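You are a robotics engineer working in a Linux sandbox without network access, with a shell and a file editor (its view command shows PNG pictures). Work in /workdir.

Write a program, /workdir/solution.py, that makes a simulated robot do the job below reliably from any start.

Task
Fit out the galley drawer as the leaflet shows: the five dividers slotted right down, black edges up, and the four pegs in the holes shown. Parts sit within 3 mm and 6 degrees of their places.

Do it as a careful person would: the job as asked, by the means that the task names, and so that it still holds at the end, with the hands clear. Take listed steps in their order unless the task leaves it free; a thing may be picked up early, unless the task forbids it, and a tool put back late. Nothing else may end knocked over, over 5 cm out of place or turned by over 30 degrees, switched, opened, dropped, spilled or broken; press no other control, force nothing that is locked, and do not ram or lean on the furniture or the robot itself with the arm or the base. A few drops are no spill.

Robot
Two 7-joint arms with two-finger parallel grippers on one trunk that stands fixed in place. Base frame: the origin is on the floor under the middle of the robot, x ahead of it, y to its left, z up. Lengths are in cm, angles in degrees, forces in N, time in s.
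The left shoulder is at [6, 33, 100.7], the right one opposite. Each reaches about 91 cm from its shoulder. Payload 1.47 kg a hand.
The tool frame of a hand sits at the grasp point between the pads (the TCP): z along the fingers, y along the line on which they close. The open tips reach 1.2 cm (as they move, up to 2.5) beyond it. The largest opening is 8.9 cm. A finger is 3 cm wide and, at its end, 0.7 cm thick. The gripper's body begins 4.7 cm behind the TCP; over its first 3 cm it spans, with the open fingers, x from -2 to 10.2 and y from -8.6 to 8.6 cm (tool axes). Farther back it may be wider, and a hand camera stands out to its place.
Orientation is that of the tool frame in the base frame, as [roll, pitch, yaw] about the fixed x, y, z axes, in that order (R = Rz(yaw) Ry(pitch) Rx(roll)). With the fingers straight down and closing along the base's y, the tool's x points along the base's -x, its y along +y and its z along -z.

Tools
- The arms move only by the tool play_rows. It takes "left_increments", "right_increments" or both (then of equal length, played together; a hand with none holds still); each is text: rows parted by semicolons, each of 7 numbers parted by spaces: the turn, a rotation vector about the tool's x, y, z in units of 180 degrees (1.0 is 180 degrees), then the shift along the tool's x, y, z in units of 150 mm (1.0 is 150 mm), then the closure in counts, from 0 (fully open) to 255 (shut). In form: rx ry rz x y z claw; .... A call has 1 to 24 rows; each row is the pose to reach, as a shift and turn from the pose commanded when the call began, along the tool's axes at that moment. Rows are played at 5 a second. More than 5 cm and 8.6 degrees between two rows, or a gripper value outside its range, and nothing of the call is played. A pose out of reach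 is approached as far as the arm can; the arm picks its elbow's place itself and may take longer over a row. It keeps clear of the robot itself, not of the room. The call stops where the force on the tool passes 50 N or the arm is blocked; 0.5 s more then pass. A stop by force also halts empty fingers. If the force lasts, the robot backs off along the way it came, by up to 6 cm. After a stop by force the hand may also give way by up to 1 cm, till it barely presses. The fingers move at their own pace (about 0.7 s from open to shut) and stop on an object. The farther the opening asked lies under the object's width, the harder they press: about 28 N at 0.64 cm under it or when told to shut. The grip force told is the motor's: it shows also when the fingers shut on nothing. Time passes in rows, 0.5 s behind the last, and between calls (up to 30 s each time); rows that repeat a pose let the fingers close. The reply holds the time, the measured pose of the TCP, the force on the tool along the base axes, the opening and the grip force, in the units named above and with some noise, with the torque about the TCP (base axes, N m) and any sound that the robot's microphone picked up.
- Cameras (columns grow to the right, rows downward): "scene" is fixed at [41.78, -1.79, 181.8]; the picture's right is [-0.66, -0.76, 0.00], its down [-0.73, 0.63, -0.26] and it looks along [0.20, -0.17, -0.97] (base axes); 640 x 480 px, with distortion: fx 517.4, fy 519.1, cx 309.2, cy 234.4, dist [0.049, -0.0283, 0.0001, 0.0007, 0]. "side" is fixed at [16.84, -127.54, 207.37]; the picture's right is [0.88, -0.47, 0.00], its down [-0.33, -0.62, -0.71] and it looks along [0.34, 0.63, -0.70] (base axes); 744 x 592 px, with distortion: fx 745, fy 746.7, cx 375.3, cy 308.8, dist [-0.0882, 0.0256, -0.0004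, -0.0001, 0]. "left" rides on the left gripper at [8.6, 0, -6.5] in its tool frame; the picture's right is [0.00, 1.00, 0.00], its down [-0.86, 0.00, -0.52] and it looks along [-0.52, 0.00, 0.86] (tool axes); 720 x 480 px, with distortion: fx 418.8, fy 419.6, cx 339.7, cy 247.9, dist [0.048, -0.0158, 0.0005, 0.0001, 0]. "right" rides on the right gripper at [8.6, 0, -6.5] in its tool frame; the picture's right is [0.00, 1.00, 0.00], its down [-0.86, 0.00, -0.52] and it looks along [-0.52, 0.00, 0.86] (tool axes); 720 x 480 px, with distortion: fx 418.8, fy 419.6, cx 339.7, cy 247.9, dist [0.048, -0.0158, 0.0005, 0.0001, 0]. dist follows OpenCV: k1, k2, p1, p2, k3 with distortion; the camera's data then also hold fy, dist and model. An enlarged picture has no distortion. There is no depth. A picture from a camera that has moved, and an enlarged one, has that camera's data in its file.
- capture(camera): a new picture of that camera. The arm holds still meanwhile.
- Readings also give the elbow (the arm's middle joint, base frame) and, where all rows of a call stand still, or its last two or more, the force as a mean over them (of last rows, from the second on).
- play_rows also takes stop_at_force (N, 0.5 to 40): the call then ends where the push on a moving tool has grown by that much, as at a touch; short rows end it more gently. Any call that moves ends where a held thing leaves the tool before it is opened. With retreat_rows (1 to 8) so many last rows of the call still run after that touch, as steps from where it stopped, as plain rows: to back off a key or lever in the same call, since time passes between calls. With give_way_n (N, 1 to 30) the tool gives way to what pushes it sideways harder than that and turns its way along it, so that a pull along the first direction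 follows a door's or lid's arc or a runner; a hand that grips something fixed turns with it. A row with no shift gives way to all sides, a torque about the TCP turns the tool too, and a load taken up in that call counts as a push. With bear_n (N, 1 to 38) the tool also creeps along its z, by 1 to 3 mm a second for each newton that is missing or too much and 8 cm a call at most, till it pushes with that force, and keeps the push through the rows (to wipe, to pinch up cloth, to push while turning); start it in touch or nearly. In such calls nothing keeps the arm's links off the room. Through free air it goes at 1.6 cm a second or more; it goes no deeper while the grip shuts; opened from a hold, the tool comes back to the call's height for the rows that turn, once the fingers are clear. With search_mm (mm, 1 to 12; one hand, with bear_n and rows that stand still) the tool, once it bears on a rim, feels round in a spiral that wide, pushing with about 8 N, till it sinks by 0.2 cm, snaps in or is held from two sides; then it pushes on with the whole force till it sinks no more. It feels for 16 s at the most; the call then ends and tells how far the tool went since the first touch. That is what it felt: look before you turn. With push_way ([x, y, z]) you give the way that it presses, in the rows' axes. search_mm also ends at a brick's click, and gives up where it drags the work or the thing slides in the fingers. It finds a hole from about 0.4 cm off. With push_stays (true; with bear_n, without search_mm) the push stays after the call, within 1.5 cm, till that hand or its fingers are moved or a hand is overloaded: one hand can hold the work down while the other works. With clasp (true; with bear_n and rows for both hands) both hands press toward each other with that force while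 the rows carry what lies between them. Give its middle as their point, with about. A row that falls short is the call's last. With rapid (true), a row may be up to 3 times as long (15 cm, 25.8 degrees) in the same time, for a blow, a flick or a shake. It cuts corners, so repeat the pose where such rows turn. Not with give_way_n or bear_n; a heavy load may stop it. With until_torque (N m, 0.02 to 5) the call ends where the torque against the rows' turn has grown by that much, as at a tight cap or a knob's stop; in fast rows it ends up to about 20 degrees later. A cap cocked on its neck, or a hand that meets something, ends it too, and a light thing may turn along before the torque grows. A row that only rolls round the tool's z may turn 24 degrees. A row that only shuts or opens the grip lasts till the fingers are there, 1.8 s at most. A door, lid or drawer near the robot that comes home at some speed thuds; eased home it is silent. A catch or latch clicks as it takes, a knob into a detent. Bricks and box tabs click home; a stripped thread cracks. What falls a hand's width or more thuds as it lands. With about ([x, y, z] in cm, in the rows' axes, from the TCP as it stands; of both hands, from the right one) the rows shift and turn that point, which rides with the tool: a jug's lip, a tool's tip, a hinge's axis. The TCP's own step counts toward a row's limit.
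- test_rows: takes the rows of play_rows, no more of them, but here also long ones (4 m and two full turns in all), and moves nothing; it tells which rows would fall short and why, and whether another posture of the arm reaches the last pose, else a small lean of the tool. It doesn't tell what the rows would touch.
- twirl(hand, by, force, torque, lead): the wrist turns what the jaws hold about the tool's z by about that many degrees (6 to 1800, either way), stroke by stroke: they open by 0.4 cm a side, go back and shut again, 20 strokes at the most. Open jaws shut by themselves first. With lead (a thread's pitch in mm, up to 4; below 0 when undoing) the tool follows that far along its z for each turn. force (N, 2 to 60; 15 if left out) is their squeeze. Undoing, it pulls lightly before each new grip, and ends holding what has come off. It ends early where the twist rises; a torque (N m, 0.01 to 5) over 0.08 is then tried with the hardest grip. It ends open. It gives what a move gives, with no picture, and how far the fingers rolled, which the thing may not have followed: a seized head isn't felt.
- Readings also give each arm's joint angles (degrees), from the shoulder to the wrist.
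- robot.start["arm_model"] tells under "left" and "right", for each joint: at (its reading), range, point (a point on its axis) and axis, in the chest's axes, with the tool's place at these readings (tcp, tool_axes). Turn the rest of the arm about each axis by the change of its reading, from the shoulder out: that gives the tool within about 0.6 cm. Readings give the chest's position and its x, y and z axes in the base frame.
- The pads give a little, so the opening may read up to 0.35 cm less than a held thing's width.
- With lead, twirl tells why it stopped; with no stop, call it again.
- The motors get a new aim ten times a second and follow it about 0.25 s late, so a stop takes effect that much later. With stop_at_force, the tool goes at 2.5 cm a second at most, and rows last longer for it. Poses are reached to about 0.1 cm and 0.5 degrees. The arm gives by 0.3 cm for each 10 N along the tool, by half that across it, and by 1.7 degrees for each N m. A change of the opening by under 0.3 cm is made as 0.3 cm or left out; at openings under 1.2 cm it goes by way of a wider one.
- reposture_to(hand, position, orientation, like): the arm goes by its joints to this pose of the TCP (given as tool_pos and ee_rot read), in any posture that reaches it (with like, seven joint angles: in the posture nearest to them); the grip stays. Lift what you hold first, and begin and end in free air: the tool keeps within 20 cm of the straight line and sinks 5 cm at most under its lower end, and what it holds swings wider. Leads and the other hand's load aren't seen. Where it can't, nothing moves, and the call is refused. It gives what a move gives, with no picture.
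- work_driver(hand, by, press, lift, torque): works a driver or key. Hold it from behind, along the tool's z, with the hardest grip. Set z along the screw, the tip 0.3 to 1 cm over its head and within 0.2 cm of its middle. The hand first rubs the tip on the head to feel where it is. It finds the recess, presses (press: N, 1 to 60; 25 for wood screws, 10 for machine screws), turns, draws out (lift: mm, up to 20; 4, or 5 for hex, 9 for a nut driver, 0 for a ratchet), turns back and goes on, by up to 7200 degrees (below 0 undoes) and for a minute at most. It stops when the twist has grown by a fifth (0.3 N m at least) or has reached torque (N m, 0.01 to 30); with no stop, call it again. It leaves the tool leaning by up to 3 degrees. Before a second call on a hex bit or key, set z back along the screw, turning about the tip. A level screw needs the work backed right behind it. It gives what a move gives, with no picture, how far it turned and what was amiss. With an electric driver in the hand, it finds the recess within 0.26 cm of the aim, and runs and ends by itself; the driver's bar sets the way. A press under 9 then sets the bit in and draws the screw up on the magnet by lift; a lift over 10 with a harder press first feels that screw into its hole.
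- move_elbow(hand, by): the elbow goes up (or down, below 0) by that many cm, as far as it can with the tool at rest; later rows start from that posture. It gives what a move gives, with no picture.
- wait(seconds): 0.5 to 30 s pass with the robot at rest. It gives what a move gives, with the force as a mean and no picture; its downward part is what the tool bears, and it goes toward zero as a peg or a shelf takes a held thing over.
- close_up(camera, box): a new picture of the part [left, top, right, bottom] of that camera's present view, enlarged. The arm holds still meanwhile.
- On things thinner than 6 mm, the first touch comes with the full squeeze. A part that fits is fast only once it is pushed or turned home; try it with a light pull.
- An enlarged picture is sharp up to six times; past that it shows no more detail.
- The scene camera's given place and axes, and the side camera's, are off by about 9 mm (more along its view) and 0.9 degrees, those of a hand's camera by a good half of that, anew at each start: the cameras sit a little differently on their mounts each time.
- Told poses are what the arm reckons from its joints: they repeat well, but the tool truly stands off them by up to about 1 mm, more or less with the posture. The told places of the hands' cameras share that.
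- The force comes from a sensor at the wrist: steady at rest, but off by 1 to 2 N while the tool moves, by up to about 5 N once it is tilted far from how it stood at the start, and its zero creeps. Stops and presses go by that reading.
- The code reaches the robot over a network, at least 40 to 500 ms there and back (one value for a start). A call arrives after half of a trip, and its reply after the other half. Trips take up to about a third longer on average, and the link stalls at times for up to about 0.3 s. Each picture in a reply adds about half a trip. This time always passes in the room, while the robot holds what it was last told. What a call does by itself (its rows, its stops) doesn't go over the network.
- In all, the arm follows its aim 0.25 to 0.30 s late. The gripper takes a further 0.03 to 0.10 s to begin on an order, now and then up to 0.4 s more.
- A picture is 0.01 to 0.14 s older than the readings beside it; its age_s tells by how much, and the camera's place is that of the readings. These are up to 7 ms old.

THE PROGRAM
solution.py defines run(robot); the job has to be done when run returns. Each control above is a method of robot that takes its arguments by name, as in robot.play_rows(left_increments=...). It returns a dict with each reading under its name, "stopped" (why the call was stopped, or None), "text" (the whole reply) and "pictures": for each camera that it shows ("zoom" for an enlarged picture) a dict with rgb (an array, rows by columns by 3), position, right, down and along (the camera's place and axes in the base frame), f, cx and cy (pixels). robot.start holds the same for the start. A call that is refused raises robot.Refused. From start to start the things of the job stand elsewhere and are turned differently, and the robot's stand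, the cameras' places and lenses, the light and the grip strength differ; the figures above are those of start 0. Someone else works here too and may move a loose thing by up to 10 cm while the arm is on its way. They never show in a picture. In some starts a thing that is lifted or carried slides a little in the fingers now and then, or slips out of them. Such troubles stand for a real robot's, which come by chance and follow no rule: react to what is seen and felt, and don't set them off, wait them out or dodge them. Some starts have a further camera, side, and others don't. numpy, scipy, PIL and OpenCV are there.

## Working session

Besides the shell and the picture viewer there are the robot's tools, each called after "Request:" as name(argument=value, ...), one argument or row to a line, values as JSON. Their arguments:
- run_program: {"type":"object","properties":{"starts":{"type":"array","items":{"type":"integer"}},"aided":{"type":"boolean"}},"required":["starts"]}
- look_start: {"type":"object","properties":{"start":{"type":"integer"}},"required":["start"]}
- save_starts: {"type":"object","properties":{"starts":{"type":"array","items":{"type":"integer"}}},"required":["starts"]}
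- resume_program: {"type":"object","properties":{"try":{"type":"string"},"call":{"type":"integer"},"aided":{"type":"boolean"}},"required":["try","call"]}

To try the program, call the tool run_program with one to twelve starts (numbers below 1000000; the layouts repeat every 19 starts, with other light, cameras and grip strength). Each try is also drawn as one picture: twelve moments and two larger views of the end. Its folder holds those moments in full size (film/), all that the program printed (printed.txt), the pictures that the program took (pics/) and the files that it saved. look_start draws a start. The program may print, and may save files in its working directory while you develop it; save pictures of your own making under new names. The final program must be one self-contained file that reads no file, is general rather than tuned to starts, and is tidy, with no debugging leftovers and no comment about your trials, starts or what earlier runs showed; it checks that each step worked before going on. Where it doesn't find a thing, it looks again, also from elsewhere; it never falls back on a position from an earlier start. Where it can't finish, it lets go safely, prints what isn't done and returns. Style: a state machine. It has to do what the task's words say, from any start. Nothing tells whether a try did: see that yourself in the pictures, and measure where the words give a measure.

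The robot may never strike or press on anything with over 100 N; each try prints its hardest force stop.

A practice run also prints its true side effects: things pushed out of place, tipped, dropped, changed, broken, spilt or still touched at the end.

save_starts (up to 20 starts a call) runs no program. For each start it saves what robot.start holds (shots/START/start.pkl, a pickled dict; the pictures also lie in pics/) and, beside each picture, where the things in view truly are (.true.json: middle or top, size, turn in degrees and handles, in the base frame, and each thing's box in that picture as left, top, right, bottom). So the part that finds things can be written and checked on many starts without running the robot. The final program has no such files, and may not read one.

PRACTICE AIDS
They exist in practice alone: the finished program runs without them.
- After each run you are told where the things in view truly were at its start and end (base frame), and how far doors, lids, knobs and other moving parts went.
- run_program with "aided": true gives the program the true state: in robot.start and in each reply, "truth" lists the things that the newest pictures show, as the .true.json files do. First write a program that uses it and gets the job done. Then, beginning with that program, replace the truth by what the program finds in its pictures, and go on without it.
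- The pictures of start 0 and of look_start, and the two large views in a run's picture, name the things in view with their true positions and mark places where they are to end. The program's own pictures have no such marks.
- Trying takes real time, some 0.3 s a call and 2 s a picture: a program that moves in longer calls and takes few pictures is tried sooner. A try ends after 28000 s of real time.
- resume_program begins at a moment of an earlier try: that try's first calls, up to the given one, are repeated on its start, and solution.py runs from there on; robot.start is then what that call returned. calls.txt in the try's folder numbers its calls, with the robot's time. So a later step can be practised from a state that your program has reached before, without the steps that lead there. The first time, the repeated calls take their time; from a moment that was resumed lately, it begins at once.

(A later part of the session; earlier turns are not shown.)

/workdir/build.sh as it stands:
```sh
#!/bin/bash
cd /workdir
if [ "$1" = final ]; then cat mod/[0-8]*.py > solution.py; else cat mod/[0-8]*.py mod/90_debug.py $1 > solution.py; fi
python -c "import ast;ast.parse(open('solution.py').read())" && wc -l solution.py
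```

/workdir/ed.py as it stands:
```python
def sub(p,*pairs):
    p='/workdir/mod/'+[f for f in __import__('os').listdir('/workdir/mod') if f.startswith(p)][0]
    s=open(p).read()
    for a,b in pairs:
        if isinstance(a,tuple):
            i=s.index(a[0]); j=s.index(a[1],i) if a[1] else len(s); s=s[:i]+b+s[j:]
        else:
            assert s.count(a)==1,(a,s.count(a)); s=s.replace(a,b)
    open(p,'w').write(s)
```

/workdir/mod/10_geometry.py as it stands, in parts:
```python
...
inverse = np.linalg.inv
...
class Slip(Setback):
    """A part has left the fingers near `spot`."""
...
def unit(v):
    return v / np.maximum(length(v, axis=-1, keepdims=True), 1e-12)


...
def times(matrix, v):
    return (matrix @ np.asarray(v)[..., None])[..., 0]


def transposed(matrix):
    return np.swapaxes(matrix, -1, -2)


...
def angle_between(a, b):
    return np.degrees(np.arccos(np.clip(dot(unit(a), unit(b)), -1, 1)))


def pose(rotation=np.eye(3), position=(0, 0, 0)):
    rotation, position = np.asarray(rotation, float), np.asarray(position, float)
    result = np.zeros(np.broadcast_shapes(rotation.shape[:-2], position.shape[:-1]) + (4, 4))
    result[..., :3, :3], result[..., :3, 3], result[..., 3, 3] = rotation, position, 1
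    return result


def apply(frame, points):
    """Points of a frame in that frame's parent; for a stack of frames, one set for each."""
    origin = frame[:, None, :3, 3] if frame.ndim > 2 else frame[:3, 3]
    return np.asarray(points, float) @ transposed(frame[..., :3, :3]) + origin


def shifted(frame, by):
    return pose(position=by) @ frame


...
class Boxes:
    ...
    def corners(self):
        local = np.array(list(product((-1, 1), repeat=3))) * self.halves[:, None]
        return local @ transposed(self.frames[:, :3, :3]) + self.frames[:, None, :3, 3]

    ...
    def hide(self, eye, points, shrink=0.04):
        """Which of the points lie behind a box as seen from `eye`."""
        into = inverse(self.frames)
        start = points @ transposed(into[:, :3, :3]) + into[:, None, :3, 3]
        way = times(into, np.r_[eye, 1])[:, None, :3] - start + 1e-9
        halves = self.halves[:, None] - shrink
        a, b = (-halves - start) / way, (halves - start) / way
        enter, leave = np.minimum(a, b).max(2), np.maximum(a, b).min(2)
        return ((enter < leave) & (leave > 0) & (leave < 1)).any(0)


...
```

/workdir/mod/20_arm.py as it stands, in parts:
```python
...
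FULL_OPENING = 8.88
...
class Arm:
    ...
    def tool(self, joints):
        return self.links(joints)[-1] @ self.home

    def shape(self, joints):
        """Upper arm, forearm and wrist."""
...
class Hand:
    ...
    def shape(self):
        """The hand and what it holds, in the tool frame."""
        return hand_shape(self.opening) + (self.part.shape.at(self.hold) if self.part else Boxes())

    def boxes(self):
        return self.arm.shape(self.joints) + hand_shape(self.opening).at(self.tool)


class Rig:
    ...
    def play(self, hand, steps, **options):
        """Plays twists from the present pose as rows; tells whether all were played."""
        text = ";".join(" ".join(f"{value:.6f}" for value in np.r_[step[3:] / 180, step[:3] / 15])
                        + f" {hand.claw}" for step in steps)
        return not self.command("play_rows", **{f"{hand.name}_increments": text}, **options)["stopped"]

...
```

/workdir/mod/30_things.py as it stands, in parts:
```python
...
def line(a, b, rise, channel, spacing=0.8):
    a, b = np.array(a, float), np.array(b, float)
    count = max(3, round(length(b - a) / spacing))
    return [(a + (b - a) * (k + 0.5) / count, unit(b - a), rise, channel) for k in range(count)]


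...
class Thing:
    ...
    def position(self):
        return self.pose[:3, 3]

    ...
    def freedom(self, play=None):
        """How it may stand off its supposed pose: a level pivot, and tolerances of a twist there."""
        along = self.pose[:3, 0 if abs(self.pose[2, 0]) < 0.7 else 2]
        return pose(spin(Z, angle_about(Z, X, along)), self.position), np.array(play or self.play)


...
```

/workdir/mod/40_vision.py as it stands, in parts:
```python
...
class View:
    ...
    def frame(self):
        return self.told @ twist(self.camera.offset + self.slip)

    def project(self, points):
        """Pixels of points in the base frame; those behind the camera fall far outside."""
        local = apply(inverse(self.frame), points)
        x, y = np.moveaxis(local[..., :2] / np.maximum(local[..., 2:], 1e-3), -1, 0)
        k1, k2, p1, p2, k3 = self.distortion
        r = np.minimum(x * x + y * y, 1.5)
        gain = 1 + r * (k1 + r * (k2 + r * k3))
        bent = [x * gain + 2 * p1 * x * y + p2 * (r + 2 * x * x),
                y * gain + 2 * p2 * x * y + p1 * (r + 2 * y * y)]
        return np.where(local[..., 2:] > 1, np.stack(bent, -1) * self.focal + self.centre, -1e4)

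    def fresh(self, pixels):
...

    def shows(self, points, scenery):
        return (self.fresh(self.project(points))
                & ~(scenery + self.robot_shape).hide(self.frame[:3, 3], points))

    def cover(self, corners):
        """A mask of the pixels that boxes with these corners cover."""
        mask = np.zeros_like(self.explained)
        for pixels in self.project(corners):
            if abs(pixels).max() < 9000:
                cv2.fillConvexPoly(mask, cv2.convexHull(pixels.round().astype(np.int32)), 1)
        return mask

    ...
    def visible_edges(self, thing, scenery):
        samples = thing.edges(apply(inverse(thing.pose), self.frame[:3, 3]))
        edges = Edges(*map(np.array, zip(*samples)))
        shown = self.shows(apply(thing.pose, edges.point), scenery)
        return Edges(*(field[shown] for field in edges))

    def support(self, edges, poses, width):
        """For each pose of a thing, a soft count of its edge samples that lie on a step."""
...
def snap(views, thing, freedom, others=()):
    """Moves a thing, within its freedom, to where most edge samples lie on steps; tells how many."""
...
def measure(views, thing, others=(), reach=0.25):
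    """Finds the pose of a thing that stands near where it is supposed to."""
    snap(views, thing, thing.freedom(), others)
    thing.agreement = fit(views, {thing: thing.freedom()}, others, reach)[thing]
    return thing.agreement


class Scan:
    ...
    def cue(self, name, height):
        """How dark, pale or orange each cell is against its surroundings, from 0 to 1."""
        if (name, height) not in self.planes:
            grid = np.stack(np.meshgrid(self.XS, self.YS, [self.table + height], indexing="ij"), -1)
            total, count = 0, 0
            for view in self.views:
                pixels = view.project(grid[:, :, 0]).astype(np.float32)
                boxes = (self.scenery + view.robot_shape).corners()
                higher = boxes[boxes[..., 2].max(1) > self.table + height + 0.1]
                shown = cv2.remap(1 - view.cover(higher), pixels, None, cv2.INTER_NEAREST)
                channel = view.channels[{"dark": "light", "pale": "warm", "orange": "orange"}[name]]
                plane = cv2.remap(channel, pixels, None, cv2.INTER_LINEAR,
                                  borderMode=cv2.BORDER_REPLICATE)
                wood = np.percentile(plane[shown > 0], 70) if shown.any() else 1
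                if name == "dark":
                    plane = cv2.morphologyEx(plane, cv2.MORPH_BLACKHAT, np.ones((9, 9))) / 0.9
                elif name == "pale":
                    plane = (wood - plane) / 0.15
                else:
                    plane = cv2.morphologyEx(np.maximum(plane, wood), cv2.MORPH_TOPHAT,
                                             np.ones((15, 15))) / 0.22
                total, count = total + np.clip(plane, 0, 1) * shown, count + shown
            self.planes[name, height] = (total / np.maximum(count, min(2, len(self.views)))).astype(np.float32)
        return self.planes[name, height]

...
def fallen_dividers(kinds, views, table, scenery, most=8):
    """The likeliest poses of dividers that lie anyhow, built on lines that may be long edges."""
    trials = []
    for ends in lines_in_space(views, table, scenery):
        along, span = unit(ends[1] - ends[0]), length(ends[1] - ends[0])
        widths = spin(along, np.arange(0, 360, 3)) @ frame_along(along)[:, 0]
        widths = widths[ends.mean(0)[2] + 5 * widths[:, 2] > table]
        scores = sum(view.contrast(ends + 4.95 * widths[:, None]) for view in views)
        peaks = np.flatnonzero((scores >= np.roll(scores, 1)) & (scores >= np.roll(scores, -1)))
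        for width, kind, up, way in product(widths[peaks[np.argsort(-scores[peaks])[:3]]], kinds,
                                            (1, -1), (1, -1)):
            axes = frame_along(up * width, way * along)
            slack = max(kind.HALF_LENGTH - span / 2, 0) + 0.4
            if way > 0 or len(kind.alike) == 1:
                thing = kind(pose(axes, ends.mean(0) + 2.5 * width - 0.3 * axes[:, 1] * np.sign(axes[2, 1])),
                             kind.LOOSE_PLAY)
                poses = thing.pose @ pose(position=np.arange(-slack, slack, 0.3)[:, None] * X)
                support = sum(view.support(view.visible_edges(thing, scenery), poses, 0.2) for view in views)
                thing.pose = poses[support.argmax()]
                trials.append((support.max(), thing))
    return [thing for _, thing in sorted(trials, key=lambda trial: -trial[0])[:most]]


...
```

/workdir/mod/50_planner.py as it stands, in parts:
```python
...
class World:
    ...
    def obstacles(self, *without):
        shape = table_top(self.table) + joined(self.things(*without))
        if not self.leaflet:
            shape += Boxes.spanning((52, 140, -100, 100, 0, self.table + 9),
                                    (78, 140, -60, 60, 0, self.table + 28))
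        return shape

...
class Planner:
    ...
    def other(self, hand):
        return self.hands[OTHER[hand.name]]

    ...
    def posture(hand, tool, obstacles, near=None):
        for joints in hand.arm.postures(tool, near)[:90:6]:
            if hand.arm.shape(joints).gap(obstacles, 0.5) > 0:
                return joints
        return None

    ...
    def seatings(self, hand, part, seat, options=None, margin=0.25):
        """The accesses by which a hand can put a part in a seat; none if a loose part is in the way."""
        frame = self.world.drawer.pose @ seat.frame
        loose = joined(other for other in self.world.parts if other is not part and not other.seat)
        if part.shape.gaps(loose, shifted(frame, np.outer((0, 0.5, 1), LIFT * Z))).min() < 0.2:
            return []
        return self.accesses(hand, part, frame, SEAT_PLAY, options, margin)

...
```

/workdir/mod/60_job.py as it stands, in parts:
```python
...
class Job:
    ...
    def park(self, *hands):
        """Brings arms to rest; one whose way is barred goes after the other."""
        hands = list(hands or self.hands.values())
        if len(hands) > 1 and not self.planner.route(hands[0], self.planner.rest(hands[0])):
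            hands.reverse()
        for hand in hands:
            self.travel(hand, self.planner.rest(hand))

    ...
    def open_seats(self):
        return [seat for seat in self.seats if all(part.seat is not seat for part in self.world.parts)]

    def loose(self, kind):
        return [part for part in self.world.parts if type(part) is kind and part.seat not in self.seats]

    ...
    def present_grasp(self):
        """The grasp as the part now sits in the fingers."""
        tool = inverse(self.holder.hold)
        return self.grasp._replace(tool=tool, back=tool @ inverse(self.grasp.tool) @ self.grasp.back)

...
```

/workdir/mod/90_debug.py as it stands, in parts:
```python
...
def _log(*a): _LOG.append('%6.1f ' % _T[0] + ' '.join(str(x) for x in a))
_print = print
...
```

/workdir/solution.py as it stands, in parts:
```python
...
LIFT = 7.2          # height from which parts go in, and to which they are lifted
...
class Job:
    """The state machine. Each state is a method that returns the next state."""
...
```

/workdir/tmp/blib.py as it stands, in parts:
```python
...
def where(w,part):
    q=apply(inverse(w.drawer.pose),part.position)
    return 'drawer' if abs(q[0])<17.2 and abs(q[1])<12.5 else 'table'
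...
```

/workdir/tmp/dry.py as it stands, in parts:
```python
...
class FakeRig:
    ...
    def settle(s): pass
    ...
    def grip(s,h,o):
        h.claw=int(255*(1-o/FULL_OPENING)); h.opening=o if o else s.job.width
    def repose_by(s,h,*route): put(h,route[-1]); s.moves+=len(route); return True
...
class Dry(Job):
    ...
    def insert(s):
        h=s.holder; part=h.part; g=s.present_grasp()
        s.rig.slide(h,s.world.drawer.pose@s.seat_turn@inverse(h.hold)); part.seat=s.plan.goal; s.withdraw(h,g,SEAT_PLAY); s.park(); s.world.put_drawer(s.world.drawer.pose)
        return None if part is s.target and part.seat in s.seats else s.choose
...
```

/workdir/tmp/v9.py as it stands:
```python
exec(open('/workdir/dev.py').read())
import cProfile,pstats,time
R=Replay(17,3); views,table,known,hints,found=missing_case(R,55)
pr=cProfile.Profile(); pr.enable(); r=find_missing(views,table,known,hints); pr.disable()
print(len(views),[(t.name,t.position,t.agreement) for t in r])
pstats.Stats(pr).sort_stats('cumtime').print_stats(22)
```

```bash
cd /workdir && cat > tmp/e5.py <<'E'
import sys; sys.path.insert(0,'/workdir')
from ed import sub
sub('10',(('''        start = points @ transposed(into''','\n\nPOINT'),'''        start = into[:, :3, :3] @ np.ascontiguousarray(points.T) + into[:, :3, 3:]
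        way = times(into, np.r_[eye, 1])[:, :3, None] - start + 1e-9
        halves = np.copysign(self.halves[..., None] - shrink, way)
        enter, leave = ((-halves - start) / way).max(1), ((halves - start) / way).min(1)
        return ((enter < leave) & (leave > 0) & (leave < 1)).any(0)
'''))
sub('30',('''    return [(a + (b - a) * (k + 0.5) / count, unit(b - a), rise, channel) for k in range(count)]
''','''    along = unit(b - a)
    return [(point, along, rise, channel) for point in a + np.outer(np.arange(0.5, count) / count, b - a)]
'''))
sub('40',('''        local = apply(inverse(self.frame), points)
        x, y = np.moveaxis(local[..., :2] / np.maximum(local[..., 2:], 1e-3), -1, 0)
''','''        frame = self.frame
        local = (np.reshape(points, (-1, 3)) - frame[:3, 3]) @ frame[:3, :3]
        depth = np.maximum(local[:, 2], 1e-3)
        x, y = local[:, 0] / depth, local[:, 1] / depth
'''),
('''        return np.where(local[..., 2:] > 1, np.stack(bent, -1) * self.focal + self.centre, -1e4)
''','''        pixels = np.where(depth > 1, bent * self.focal[:, None] + self.centre[:, None], -1e4)
        return pixels.T.reshape(np.shape(points)[:-1] + (2,))
'''),
('''    def shows(self, points, scenery):''','''    def faces(self, thing):
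        """Whether any of a thing is in the picture."""
        pixels = self.project(thing.boxes().corners().reshape(-1, 3))
        return (pixels.max(0) > 0).all() and (pixels.min(0) < self.size).all()

    def shows(self, points, scenery):'''),
('''    snap(views, thing, thing.freedom(), others)
    thing.agreement''','''    views = [view for view in views if view.faces(thing)] or views[:1]
    snap(views, thing, thing.freedom(), others)
    thing.agreement'''),
('''                support = sum(view.support(view.visible_edges(thing, scenery), poses, 0.2) for view in views)
''','''                support = sum((view.support(view.visible_edges(thing, scenery), poses, 0.2)
                               for view in views if view.faces(thing)), np.zeros(len(poses)))
'''),
('pixels = view.project(grid[:, :, 0]).astype(np.float32)','pixels = np.ascontiguousarray(view.project(grid[:, :, 0]), np.float32)'),
('cv2.convexHull(pixels.round().astype(np.int32))','cv2.convexHull(np.ascontiguousarray(pixels.round(), np.int32))'))
E
python tmp/e5.py; OMP_NUM_THREADS=1 python tmp/v9.py | sed 's/np.int64//g' | cut -c1-150 | grep -v '^$' | head -22
```

```text
11 [('peg', array([ 76.2 , -35.46,  77.37]), Agreement(count=(461), expected=(489), views=(8))), ('peg', array([ 80.17, -40.78,  77.38]), Agreement(co
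         34427333 function calls (34427185 primitive calls) in 55.905 seconds
   Ordered by: cumulative time
   List reduced from 340 to 22 due to restriction <22>
   ncalls  tottime  percall  cumtime  percall filename:lineno(function)
        1    0.002    0.002   55.920   55.920 /workdir/mod/40_vision.py:422(find_missing)
        6    0.002    0.000   38.204    6.367 /workdir/mod/40_vision.py:389(confirm)
      113    0.007    0.000   38.186    0.338 /workdir/mod/40_vision.py:266(measure)
      113    0.516    0.005   23.934    0.212 /workdir/mod/40_vision.py:182(fit)
     6240    0.068    0.000   23.828    0.004 {built-in method builtins.sum}
     9082    0.757    0.000   17.353    0.002 /workdir/mod/40_vision.py:109(visible_edges)
     6523    0.588    0.000   15.817    0.002 /workdir/mod/40_vision.py:115(support)
     4265    1.486    0.000   15.211    0.004 /workdir/mod/40_vision.py:130(find_edges)
      113    0.107    0.001   14.019    0.124 /workdir/mod/40_vision.py:250(snap)
    27573    0.148    0.000   13.704    0.000 /workdir/mod/40_vision.py:124(<genexpr>)
    66631    6.508    0.000   13.140    0.000 /workdir/mod/40_vision.py:41(project)
        2    0.025    0.012   12.282    6.141 /workdir/mod/40_vision.py:365(fallen_dividers)
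     2898    0.014    0.000   11.825    0.004 /workdir/mod/40_vision.py:259(<genexpr>)
     4540    0.092    0.000   11.186    0.002 /workdir/mod/40_vision.py:382(<genexpr>)
   116232    0.352    0.000   10.735    0.000 /workdir/mod/10_geometry.py:92(twist)
   113633    0.304    0.000   10.732    0.000 /workdir/mod/40_vision.py:37(frame)
     9126    0.139    0.000    9.199    0.001 /workdir/mod/40_vision.py:65(shows)
```

```bash
cd /workdir && cat > tmp/k4.py <<'E'
# deliberate drops, mostly of pegs over the drawer
Job.MOST_SETBACKS=16; _LIMIT[:]=[3600,1100]
_R=[None]; _DONE=set(); _SEED=1; _P={Cross:.12,Comb:.2,Peg:.6}
def _drop(job,hand):
    r=_R[0]; rig=job.rig; part=hand.part; v=np.zeros(3)
    ways=job.planner.seatings(hand,part,job.plan.goal,[job.present_grasp()],0.1)
    if ways:
        job.park(job.planner.other(hand))
        T=shifted(ways[0].frame@ways[0].grasp.tool,LIFT*Z); q=job.planner.posture(hand,T,job.world.obstacles(part),ways[0].joints)
        route=job.planner.route(hand,q); v=unit((T-hand.tool)[:3,3]*(1,1,0))*r.uniform(0,1.5)
        pts=[hand.joints]+route; fs=np.linspace(0,len(route)-1e-6,60); ok=[]
        for f in fs:
            k=int(f); p=apply(inverse(job.world.drawer.pose),(hand.arm.tool(pts[k]+(pts[k+1]-pts[k])*(f-k))@hand.hold)[:3,3])
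            if (abs(p[0])<19 if type(part) is Peg else 15<abs(p[0])<24): ok.append(f)
        f=r.choice(ok or fs); k=int(f)
        rig.repose_by(hand,*route[:k],pts[k]+(pts[k+1]-pts[k])*(f-k))
    w=hand.opening; hand.claw=int(255*(1-(w+0.5)/FULL_OPENING)); _log('DROP',part.name,part.position)
    rig.play(hand,[np.r_[hand.tool[:3,:3].T@v*k,0,0,0] for k in (1,2,3)]); rig.settle(); rig.grip(hand,0); rig.grip(hand,0)
    hand.part=None; raise Slip(part,part.position)
_carry=Job.carry
def _c(self):
    if _R[0] is None: _R[0]=np.random.default_rng(int(abs(self.world.leaflet.position[1])*1e4)+_SEED)
    hand=self.holder; r=_R[0]; n=len(self.open_seats())
    if n not in _DONE:
        _DONE.add(n)
        if r.random()<_P[type(hand.part)]: _drop(self,hand)
    return _carry(self)
_c.__name__='carry'; Job.carry=_c
_choose=Job.choose; _NO=[0]
def _ch(self):
    try: r=_choose(self); _NO[0]=0; return r
    except Setback:
        _NO[0]+=1
        if _NO[0]>=2: _print('GIVE UP',[(p.name[:3],p.position.round(1).tolist(),round(angle_between(p.pose[:3,2],Z))) for p in self.loose(self.open_seats()[0].kind)]); return None
        raise
_ch.__name__='choose'; Job.choose=_ch
E
./build.sh tmp/k4.py
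```

```text
2510 solution.py
```

Request:
run_program(
  starts=[24,31,33,34,35,36,37,38],
)

```text
start 24: the program ran to its end; ended at 1755 s after 1000 calls; force stops 0; side effects: none; picture: runs/019_start24/film.png
truly, at the start (base frame, cm): galley drawer middle [73.1, 10.7, 77.9], turned -84.0 degrees; cross divider middle [74.7, 44.2, 76.9], turned -1.0 degrees; cross divider middle [74.7, 39.2, 76.9], turned -1.0 degrees; cross divider middle [74.6, 34.2, 76.9], turned -1.0 degrees; comb divider middle [72.0, -13.0, 76.9], turned 0.0 degrees; comb divider middle [72.0, -18.0, 76.9], turned 0.0 degrees; bowl peg middle [56.5, -15.6, 77.5], turned 46.0 degrees; bowl peg middle [65.2, -30.9, 75.0], turned -179.0 degrees; bowl peg middle [69.9, -30.9, 77.5], turned -139.0 degrees; bowl peg middle [90.7, -24.6, 77.5], turned -167.0 degrees; parts board middle [72.0, -18.5, 74.9], turned -90.0 degrees
truly, at the end (base frame, cm): galley drawer middle [65.4, 10.9, 77.9], turned -84.0 degrees; cross divider middle [66.2, 13.0, 78.1], turned 6.0 degrees; cross divider middle [67.5, 1.0, 78.1], turned 7.0 degrees; cross divider middle [66.9, 7.0, 78.1], turned 6.0 degrees; comb divider middle [70.7, 5.0, 78.1], turned -83.0 degrees; comb divider middle [63.6, 4.2, 78.1], turned -84.0 degrees; bowl peg middle [68.9, 24.8, 78.1], turned 16.0 degrees; bowl peg middle [60.9, 24.0, 78.1], turned 47.0 degrees; bowl peg middle [69.7, 17.9, 78.1], turned -77.0 degrees; bowl peg middle [75.6, 10.0, 79.0], turned -165.0 degrees
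256s carry: cross slip
480s carry: comb slip
749s carry: peg slip
904s insert: peg is not seen in fingers
919s insert: peg is not seen in fingers
936s insert: peg is not seen in fingers
1119s carry: peg slip
1474s choose: no peg can be brought to its place
GIVE UP []
END t=1755 cpu=658 setbacks=9 open=1

start 31: the program ran to its end; ended at 730 s after 378 calls; force stops 0; side effects: none; picture: runs/019_start31/film.png
truly, at the start (base frame, cm): galley drawer middle [73.5, 10.6, 77.9], turned -95.0 degrees; cross divider middle [75.8, 48.2, 76.9], turned -14.0 degrees; cross divider middle [74.6, 43.3, 76.9], turned -14.0 degrees; cross divider middle [73.3, 38.5, 76.9], turned -14.0 degrees; comb divider middle [72.0, -13.0, 76.9], turned 0.0 degrees; comb divider middle [72.0, -18.0, 76.9], turned 0.0 degrees; bowl peg middle [60.2, -37.2, 77.5], turned 104.0 degrees; bowl peg middle [55.4, -22.6, 77.5], turned -126.0 degrees; bowl peg middle [71.1, -37.2, 77.5], turned -95.0 degrees; bowl peg middle [88.2, -29.4, 77.5], turned -141.0 degrees
truly, at the end (base frame, cm): galley drawer middle [65.7, 10.6, 77.9], turned -96.0 degrees; cross divider middle [66.9, 12.6, 78.1], turned -6.0 degrees; cross divider middle [66.4, 6.6, 78.1], turned -6.0 degrees; cross divider middle [65.8, 0.6, 78.1], turned -6.0 degrees; comb divider middle [70.2, -8.5, 77.3], turned -6.0 degrees; comb divider middle [69.7, 3.8, 78.1], turned -96.0 degrees; bowl peg middle [60.2, -37.2, 77.5], turned 104.0 degrees; bowl peg middle [55.4, -22.6, 77.5], turned -126.0 degrees; bowl peg middle [71.1, -37.2, 77.5], turned -95.0 degrees; bowl peg middle [88.2, -29.4, 77.5], turned -141.0 degrees
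431s carry: comb slip
693s choose: no comb can be brought to its place
GIVE UP [('com', [70.1, -8.5, 77.2], 26)]
END t=730 cpu=130 setbacks=2 open=5

start 33: the program ran to its end; ended at 1124 s after 625 calls; force stops 0; side effects: none; picture: runs/019_start33/film.png
truly, at the start (base frame, cm): galley drawer middle [72.1, 1.2, 77.9], turned -90.0 degrees; cross divider middle [68.7, 36.3, 76.9], turned 0.0 degrees; cross divider middle [68.8, 31.3, 76.9], turned 0.0 degrees; cross divider middle [68.8, 26.3, 76.9], turned 0.0 degrees; comb divider middle [72.8, -21.9, 76.9], turned -2.0 degrees; comb divider middle [72.6, -26.9, 76.9], turned -2.0 degrees; bowl peg middle [53.7, -27.1, 77.5], turned -145.0 degrees; bowl peg middle [57.0, -40.9, 77.5], turned -91.0 degrees; bowl peg middle [74.2, -46.7, 77.5], turned 14.0 degrees; bowl peg middle [91.5, -37.3, 77.5], turned -1.0 degrees; parts board middle [68.8, 31.3, 74.9], turned -90.0 degrees
truly, at the end (base frame, cm): galley drawer middle [70.6, 1.0, 77.9], turned -90.0 degrees; cross divider middle [71.6, -9.0, 78.1], turned 0.0 degrees; cross divider middle [71.7, -3.0, 78.1], turned 0.0 degrees; cross divider middle [71.7, 3.0, 78.1], turned 0.0 degrees; comb divider middle [68.1, -5.4, 78.1], turned -90.0 degrees; comb divider middle [75.3, -5.4, 78.1], turned -90.0 degrees; bowl peg middle [75.6, 14.5, 78.1], turned -55.0 degrees; bowl peg middle [75.6, 7.5, 78.1], turned -1.0 degrees; bowl peg middle [67.6, 14.5, 78.1], turned 160.0 degrees; bowl peg middle [67.6, 7.5, 78.1], turned 71.0 degrees; parts board middle [68.8, 31.3, 74.9], turned -90.0 degrees
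683s carry: peg slip
909s carry: peg slip
END t=1123 cpu=109 setbacks=2 open=0

start 34: the program ran to its end; ended at 960 s after 610 calls; force stops 0; side effects: none; picture: runs/019_start34/film.png
truly, at the start (base frame, cm): galley drawer middle [70.1, 1.6, 77.9], turned -91.0 degrees; cross divider middle [73.4, 37.4, 76.9], turned -8.0 degrees; cross divider middle [72.7, 32.4, 76.9], turned -8.0 degrees; cross divider middle [72.0, 27.5, 76.9], turned -8.0 degrees; comb divider middle [66.0, -22.3, 76.9], turned 3.0 degrees; comb divider middle [66.3, -27.3, 76.9], turned 3.0 degrees; bowl peg middle [66.2, -42.4, 77.5], turned 142.0 degrees; bowl peg middle [78.9, -39.9, 77.5], turned 150.0 degrees; bowl peg middle [69.6, -33.5, 78.3], turned -87.0 degrees; bowl peg middle [83.1, -23.3, 77.5], turned -13.0 degrees; parts board middle [66.3, -27.8, 74.9], turned -87.0 degrees
truly, at the end (base frame, cm): galley drawer middle [68.5, 1.4, 77.9], turned -92.0 degrees; cross divider middle [69.7, 3.4, 78.1], turned -2.0 degrees; cross divider middle [69.5, -2.6, 78.1], turned -2.0 degrees; cross divider middle [69.2, -8.6, 78.1], turned -2.0 degrees; comb divider middle [73.0, -5.1, 78.1], turned -92.0 degrees; comb divider middle [65.8, -4.8, 78.1], turned -92.0 degrees; bowl peg middle [74.1, 14.7, 78.1], turned -115.0 degrees; bowl peg middle [66.1, 15.0, 78.1], turned 128.0 degrees; bowl peg middle [73.8, 7.8, 78.1], turned -14.0 degrees; bowl peg middle [65.8, 8.0, 78.1], turned 28.0 degrees; parts board middle [66.3, -27.9, 74.9], turned -87.0 degrees
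578s carry: peg slip
751s carry: peg slip
END t=960 cpu=134 setbacks=2 open=0

start 35: the program ran to its end; ended at 1911 s after 1093 calls; force stops 0; side effects: none; picture: runs/019_start35/film.png
truly, at the start (base frame, cm): galley drawer middle [68.1, -7.8, 77.9], turned -93.0 degrees; cross divider middle [73.1, 29.3, 76.9], turned 19.0 degrees; cross divider middle [74.8, 24.6, 76.9], turned 19.0 degrees; cross divider middle [76.5, 19.9, 76.9], turned 19.0 degrees; comb divider middle [71.0, -31.8, 76.9], turned 0.0 degrees; comb divider middle [71.1, -36.8, 76.9], turned 0.0 degrees; bowl peg middle [57.3, -52.7, 77.5], turned -171.0 degrees; bowl peg middle [56.9, -48.1, 77.5], turned -91.0 degrees; bowl peg middle [62.3, -52.3, 77.5], turned -108.0 degrees; bowl peg middle [78.4, -48.8, 77.5], turned -90.0 degrees; parts board middle [71.1, -37.3, 74.9], turned -90.0 degrees
truly, at the end (base frame, cm): galley drawer middle [68.1, -7.8, 77.9], turned -93.0 degrees; cross divider middle [68.6, -17.9, 78.1], turned -3.0 degrees; cross divider middle [68.9, -11.9, 78.1], turned -3.0 degrees; cross divider middle [69.3, -5.9, 78.1], turned 177.0 degrees; comb divider middle [72.4, -14.4, 78.1], turned -93.0 degrees; comb divider middle [65.2, -14.1, 78.1], turned -93.0 degrees; bowl peg middle [65.5, -1.2, 78.1], turned -44.0 degrees; bowl peg middle [65.9, 5.9, 78.1], turned 54.0 degrees; bowl peg middle [76.2, -1.9, 76.6], turned 74.0 degrees; bowl peg middle [73.8, 5.4, 78.1], turned 12.0 degrees; parts board middle [71.1, -37.3, 74.9], turned -90.0 degrees
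282s pick: cross slip
393s carry: cross slip
909s carry: peg slip
1115s carry: peg slip
1254s carry: peg slip
1562s pick: peg slip
1878s choose: no peg can be brought to its place
GIVE UP [('peg', [76.2, -2.0, 76.7], 89)]
END t=1911 cpu=624 setbacks=7 open=1

start 36: the program ran to its end; ended at 1058 s after 591 calls; force stops 0; side effects: none; picture: runs/019_start36/film.png
truly, at the start (base frame, cm): galley drawer middle [68.9, 6.7, 77.9], turned -90.0 degrees; cross divider middle [69.3, 44.7, 76.9], turned -11.0 degrees; cross divider middle [68.4, 39.8, 76.9], turned -11.0 degrees; cross divider middle [67.4, 34.9, 76.9], turned -11.0 degrees; comb divider middle [76.9, -16.6, 76.9], turned -5.0 degrees; comb divider middle [76.4, -21.6, 76.9], turned -5.0 degrees; bowl peg middle [70.2, -36.5, 77.5], turned -97.0 degrees; bowl peg middle [56.9, -30.8, 77.5], turned -23.0 degrees; bowl peg middle [75.2, -30.7, 78.2], turned 53.0 degrees; bowl peg middle [79.5, -36.0, 77.5], turned -23.0 degrees; parts board middle [68.4, 39.8, 74.9], turned -101.0 degrees
truly, at the end (base frame, cm): galley drawer middle [67.5, 6.5, 77.9], turned -91.0 degrees; cross divider middle [68.6, 8.6, 78.1], turned -1.0 degrees; cross divider middle [68.5, 2.6, 78.1], turned -1.0 degrees; cross divider middle [68.4, -3.5, 78.1], turned -1.0 degrees; comb divider middle [64.9, 0.2, 78.1], turned -91.0 degrees; comb divider middle [72.1, 0.1, 78.1], turned -91.0 degrees; bowl peg middle [72.6, 13.0, 78.1], turned -23.0 degrees; bowl peg middle [72.6, 20.0, 78.1], turned 66.0 degrees; bowl peg middle [64.6, 13.1, 78.1], turned -92.0 degrees; bowl peg middle [64.6, 20.1, 78.1], turned 66.0 degrees; parts board middle [68.4, 39.8, 74.9], turned -101.0 degrees
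745s pick: peg is not where it was
END t=1056 cpu=103 setbacks=1 open=0

start 37: the program ran to its end; ended at 1508 s after 843 calls; force stops 0; side effects: none; picture: runs/019_start37/film.png
truly, at the start (base frame, cm): galley drawer middle [70.8, -5.0, 77.9], turned -89.0 degrees; cross divider middle [78.5, 30.9, 76.9], turned -12.0 degrees; cross divider middle [77.4, 26.0, 76.9], turned -12.0 degrees; cross divider middle [76.4, 21.1, 76.9], turned -12.0 degrees; comb divider middle [71.3, -27.9, 76.9], turned 1.0 degrees; comb divider middle [71.4, -32.9, 76.9], turned 1.0 degrees; bowl peg middle [56.9, -46.4, 77.5], turned -86.0 degrees; bowl peg middle [60.3, -51.8, 77.5], turned -12.0 degrees; bowl peg middle [64.9, -50.6, 77.5], turned -141.0 degrees; bowl peg middle [87.1, -47.3, 77.5], turned 11.0 degrees; parts board middle [71.4, -33.4, 74.9], turned -89.0 degrees
truly, at the end (base frame, cm): galley drawer middle [69.5, -5.3, 77.9], turned -90.0 degrees; cross divider middle [70.6, -3.3, 78.1], turned 1.0 degrees; cross divider middle [70.6, -9.3, 78.1], turned 0.0 degrees; cross divider middle [70.6, -15.4, 78.1], turned 1.0 degrees; comb divider middle [67.0, -11.8, 78.1], turned -90.0 degrees; comb divider middle [74.2, -11.7, 78.1], turned -90.0 degrees; bowl peg middle [74.4, 8.2, 78.1], turned -102.0 degrees; bowl peg middle [74.5, 1.2, 78.1], turned 49.0 degrees; bowl peg middle [66.4, 8.2, 78.1], turned -34.0 degrees; bowl peg middle [66.4, 1.2, 78.1], turned 10.0 degrees
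591s carry: peg slip
942s carry: peg slip
1182s pick: peg slip
END t=1507 cpu=156 setbacks=3 open=0

start 38: the program ran to its end; ended at 953 s after 553 calls; force stops 0; side effects: none; picture: runs/019_start38/film.png
truly, at the start (base frame, cm): galley drawer middle [70.3, -9.8, 77.9], turned -91.0 degrees; cross divider middle [74.7, 25.1, 76.9], turned 0.0 degrees; cross divider middle [74.6, 20.1, 76.9], turned 0.0 degrees; cross divider middle [74.6, 15.1, 76.9], turned 0.0 degrees; comb divider middle [72.0, -33.0, 76.9], turned 0.0 degrees; comb divider middle [72.0, -38.0, 76.9], turned 0.0 degrees; bowl peg middle [62.9, -52.7, 77.5], turned 5.0 degrees; bowl peg middle [73.6, -49.2, 77.5], turned -3.0 degrees; bowl peg middle [74.9, -54.4, 77.5], turned 72.0 degrees; bowl peg middle [89.7, -42.7, 77.5], turned 134.0 degrees; parts board middle [74.6, 20.1, 74.9], turned -90.0 degrees; parts board middle [72.0, -38.5, 74.9], turned -90.0 degrees
truly, at the end (base frame, cm): galley drawer middle [68.7, -5.4, 77.9], turned -104.0 degrees; cross divider middle [68.8, -9.5, 78.1], turned -14.0 degrees; cross divider middle [70.2, -3.7, 78.1], turned -14.0 degrees; cross divider middle [67.3, -15.3, 78.1], turned -14.0 degrees; comb divider middle [71.7, -12.7, 78.1], turned -104.0 degrees; comb divider middle [64.7, -11.0, 78.1], turned -104.0 degrees; bowl peg middle [76.8, 6.5, 78.1], turned 94.0 degrees; bowl peg middle [75.1, -0.2, 78.1], turned 89.0 degrees; bowl peg middle [81.0, 4.4, 76.6], turned 161.0 degrees; bowl peg middle [69.0, 8.5, 78.1], turned -149.0 degrees
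335s carry: cross slip
774s carry: peg slip
920s choose: no peg can be brought to its place
GIVE UP [('peg', [81.0, 4.5, 76.5], 89)]
END t=953 cpu=146 setbacks=3 open=1
```

```bash
cd /workdir && ls && wc -l mod/* && cat build.sh && cat st
```

```text
build.sh
dev.py
ed.py
lg
mod
mod_bak1
mod_bak2
mod_bak3
pics
runs
shots
solution.py
src
st
start0
tmp
util.py
   174 mod/10_geometry.py
   240 mod/20_arm.py
   330 mod/30_things.py
   463 mod/40_vision.py
   612 mod/50_planner.py
   571 mod/60_job.py
    84 mod/90_debug.py
  2474 total
#!/bin/bash
cd /workdir
if [ "$1" = final ]; then cat mod/[0-8]*.py > solution.py; else cat mod/[0-8]*.py mod/90_debug.py $1 > solution.py; fi
python -c "import ast;ast.parse(open('solution.py').read())" && wc -l solution.py
#!/bin/bash
# st run start from to  : state-level log
awk -v a=${3:-0} -v b=${4:-99999} '$1>=a && $1<=b' /workdir/runs/$(printf %03d $1)_start$2/log.txt | grep -E "${G:-STATE (pick|hand_over|set_down|move|insert)|missing|!!|DROP}" | sed 's/  */ /g; s/\[ /[/g; s/ \]/]/g; s/ divider//; s/ in the drawer//; s/\(missing#[0-9]* [0-9]*s\) \[\([0-9]*\)[0-9, ]*, \([0-9]*\)\]/\1 v\2-\3/; s/peg\[[^]]*\] t[01] [0-9/]*//g; s/  */ /g' | cut -c1-${W:-230}
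```

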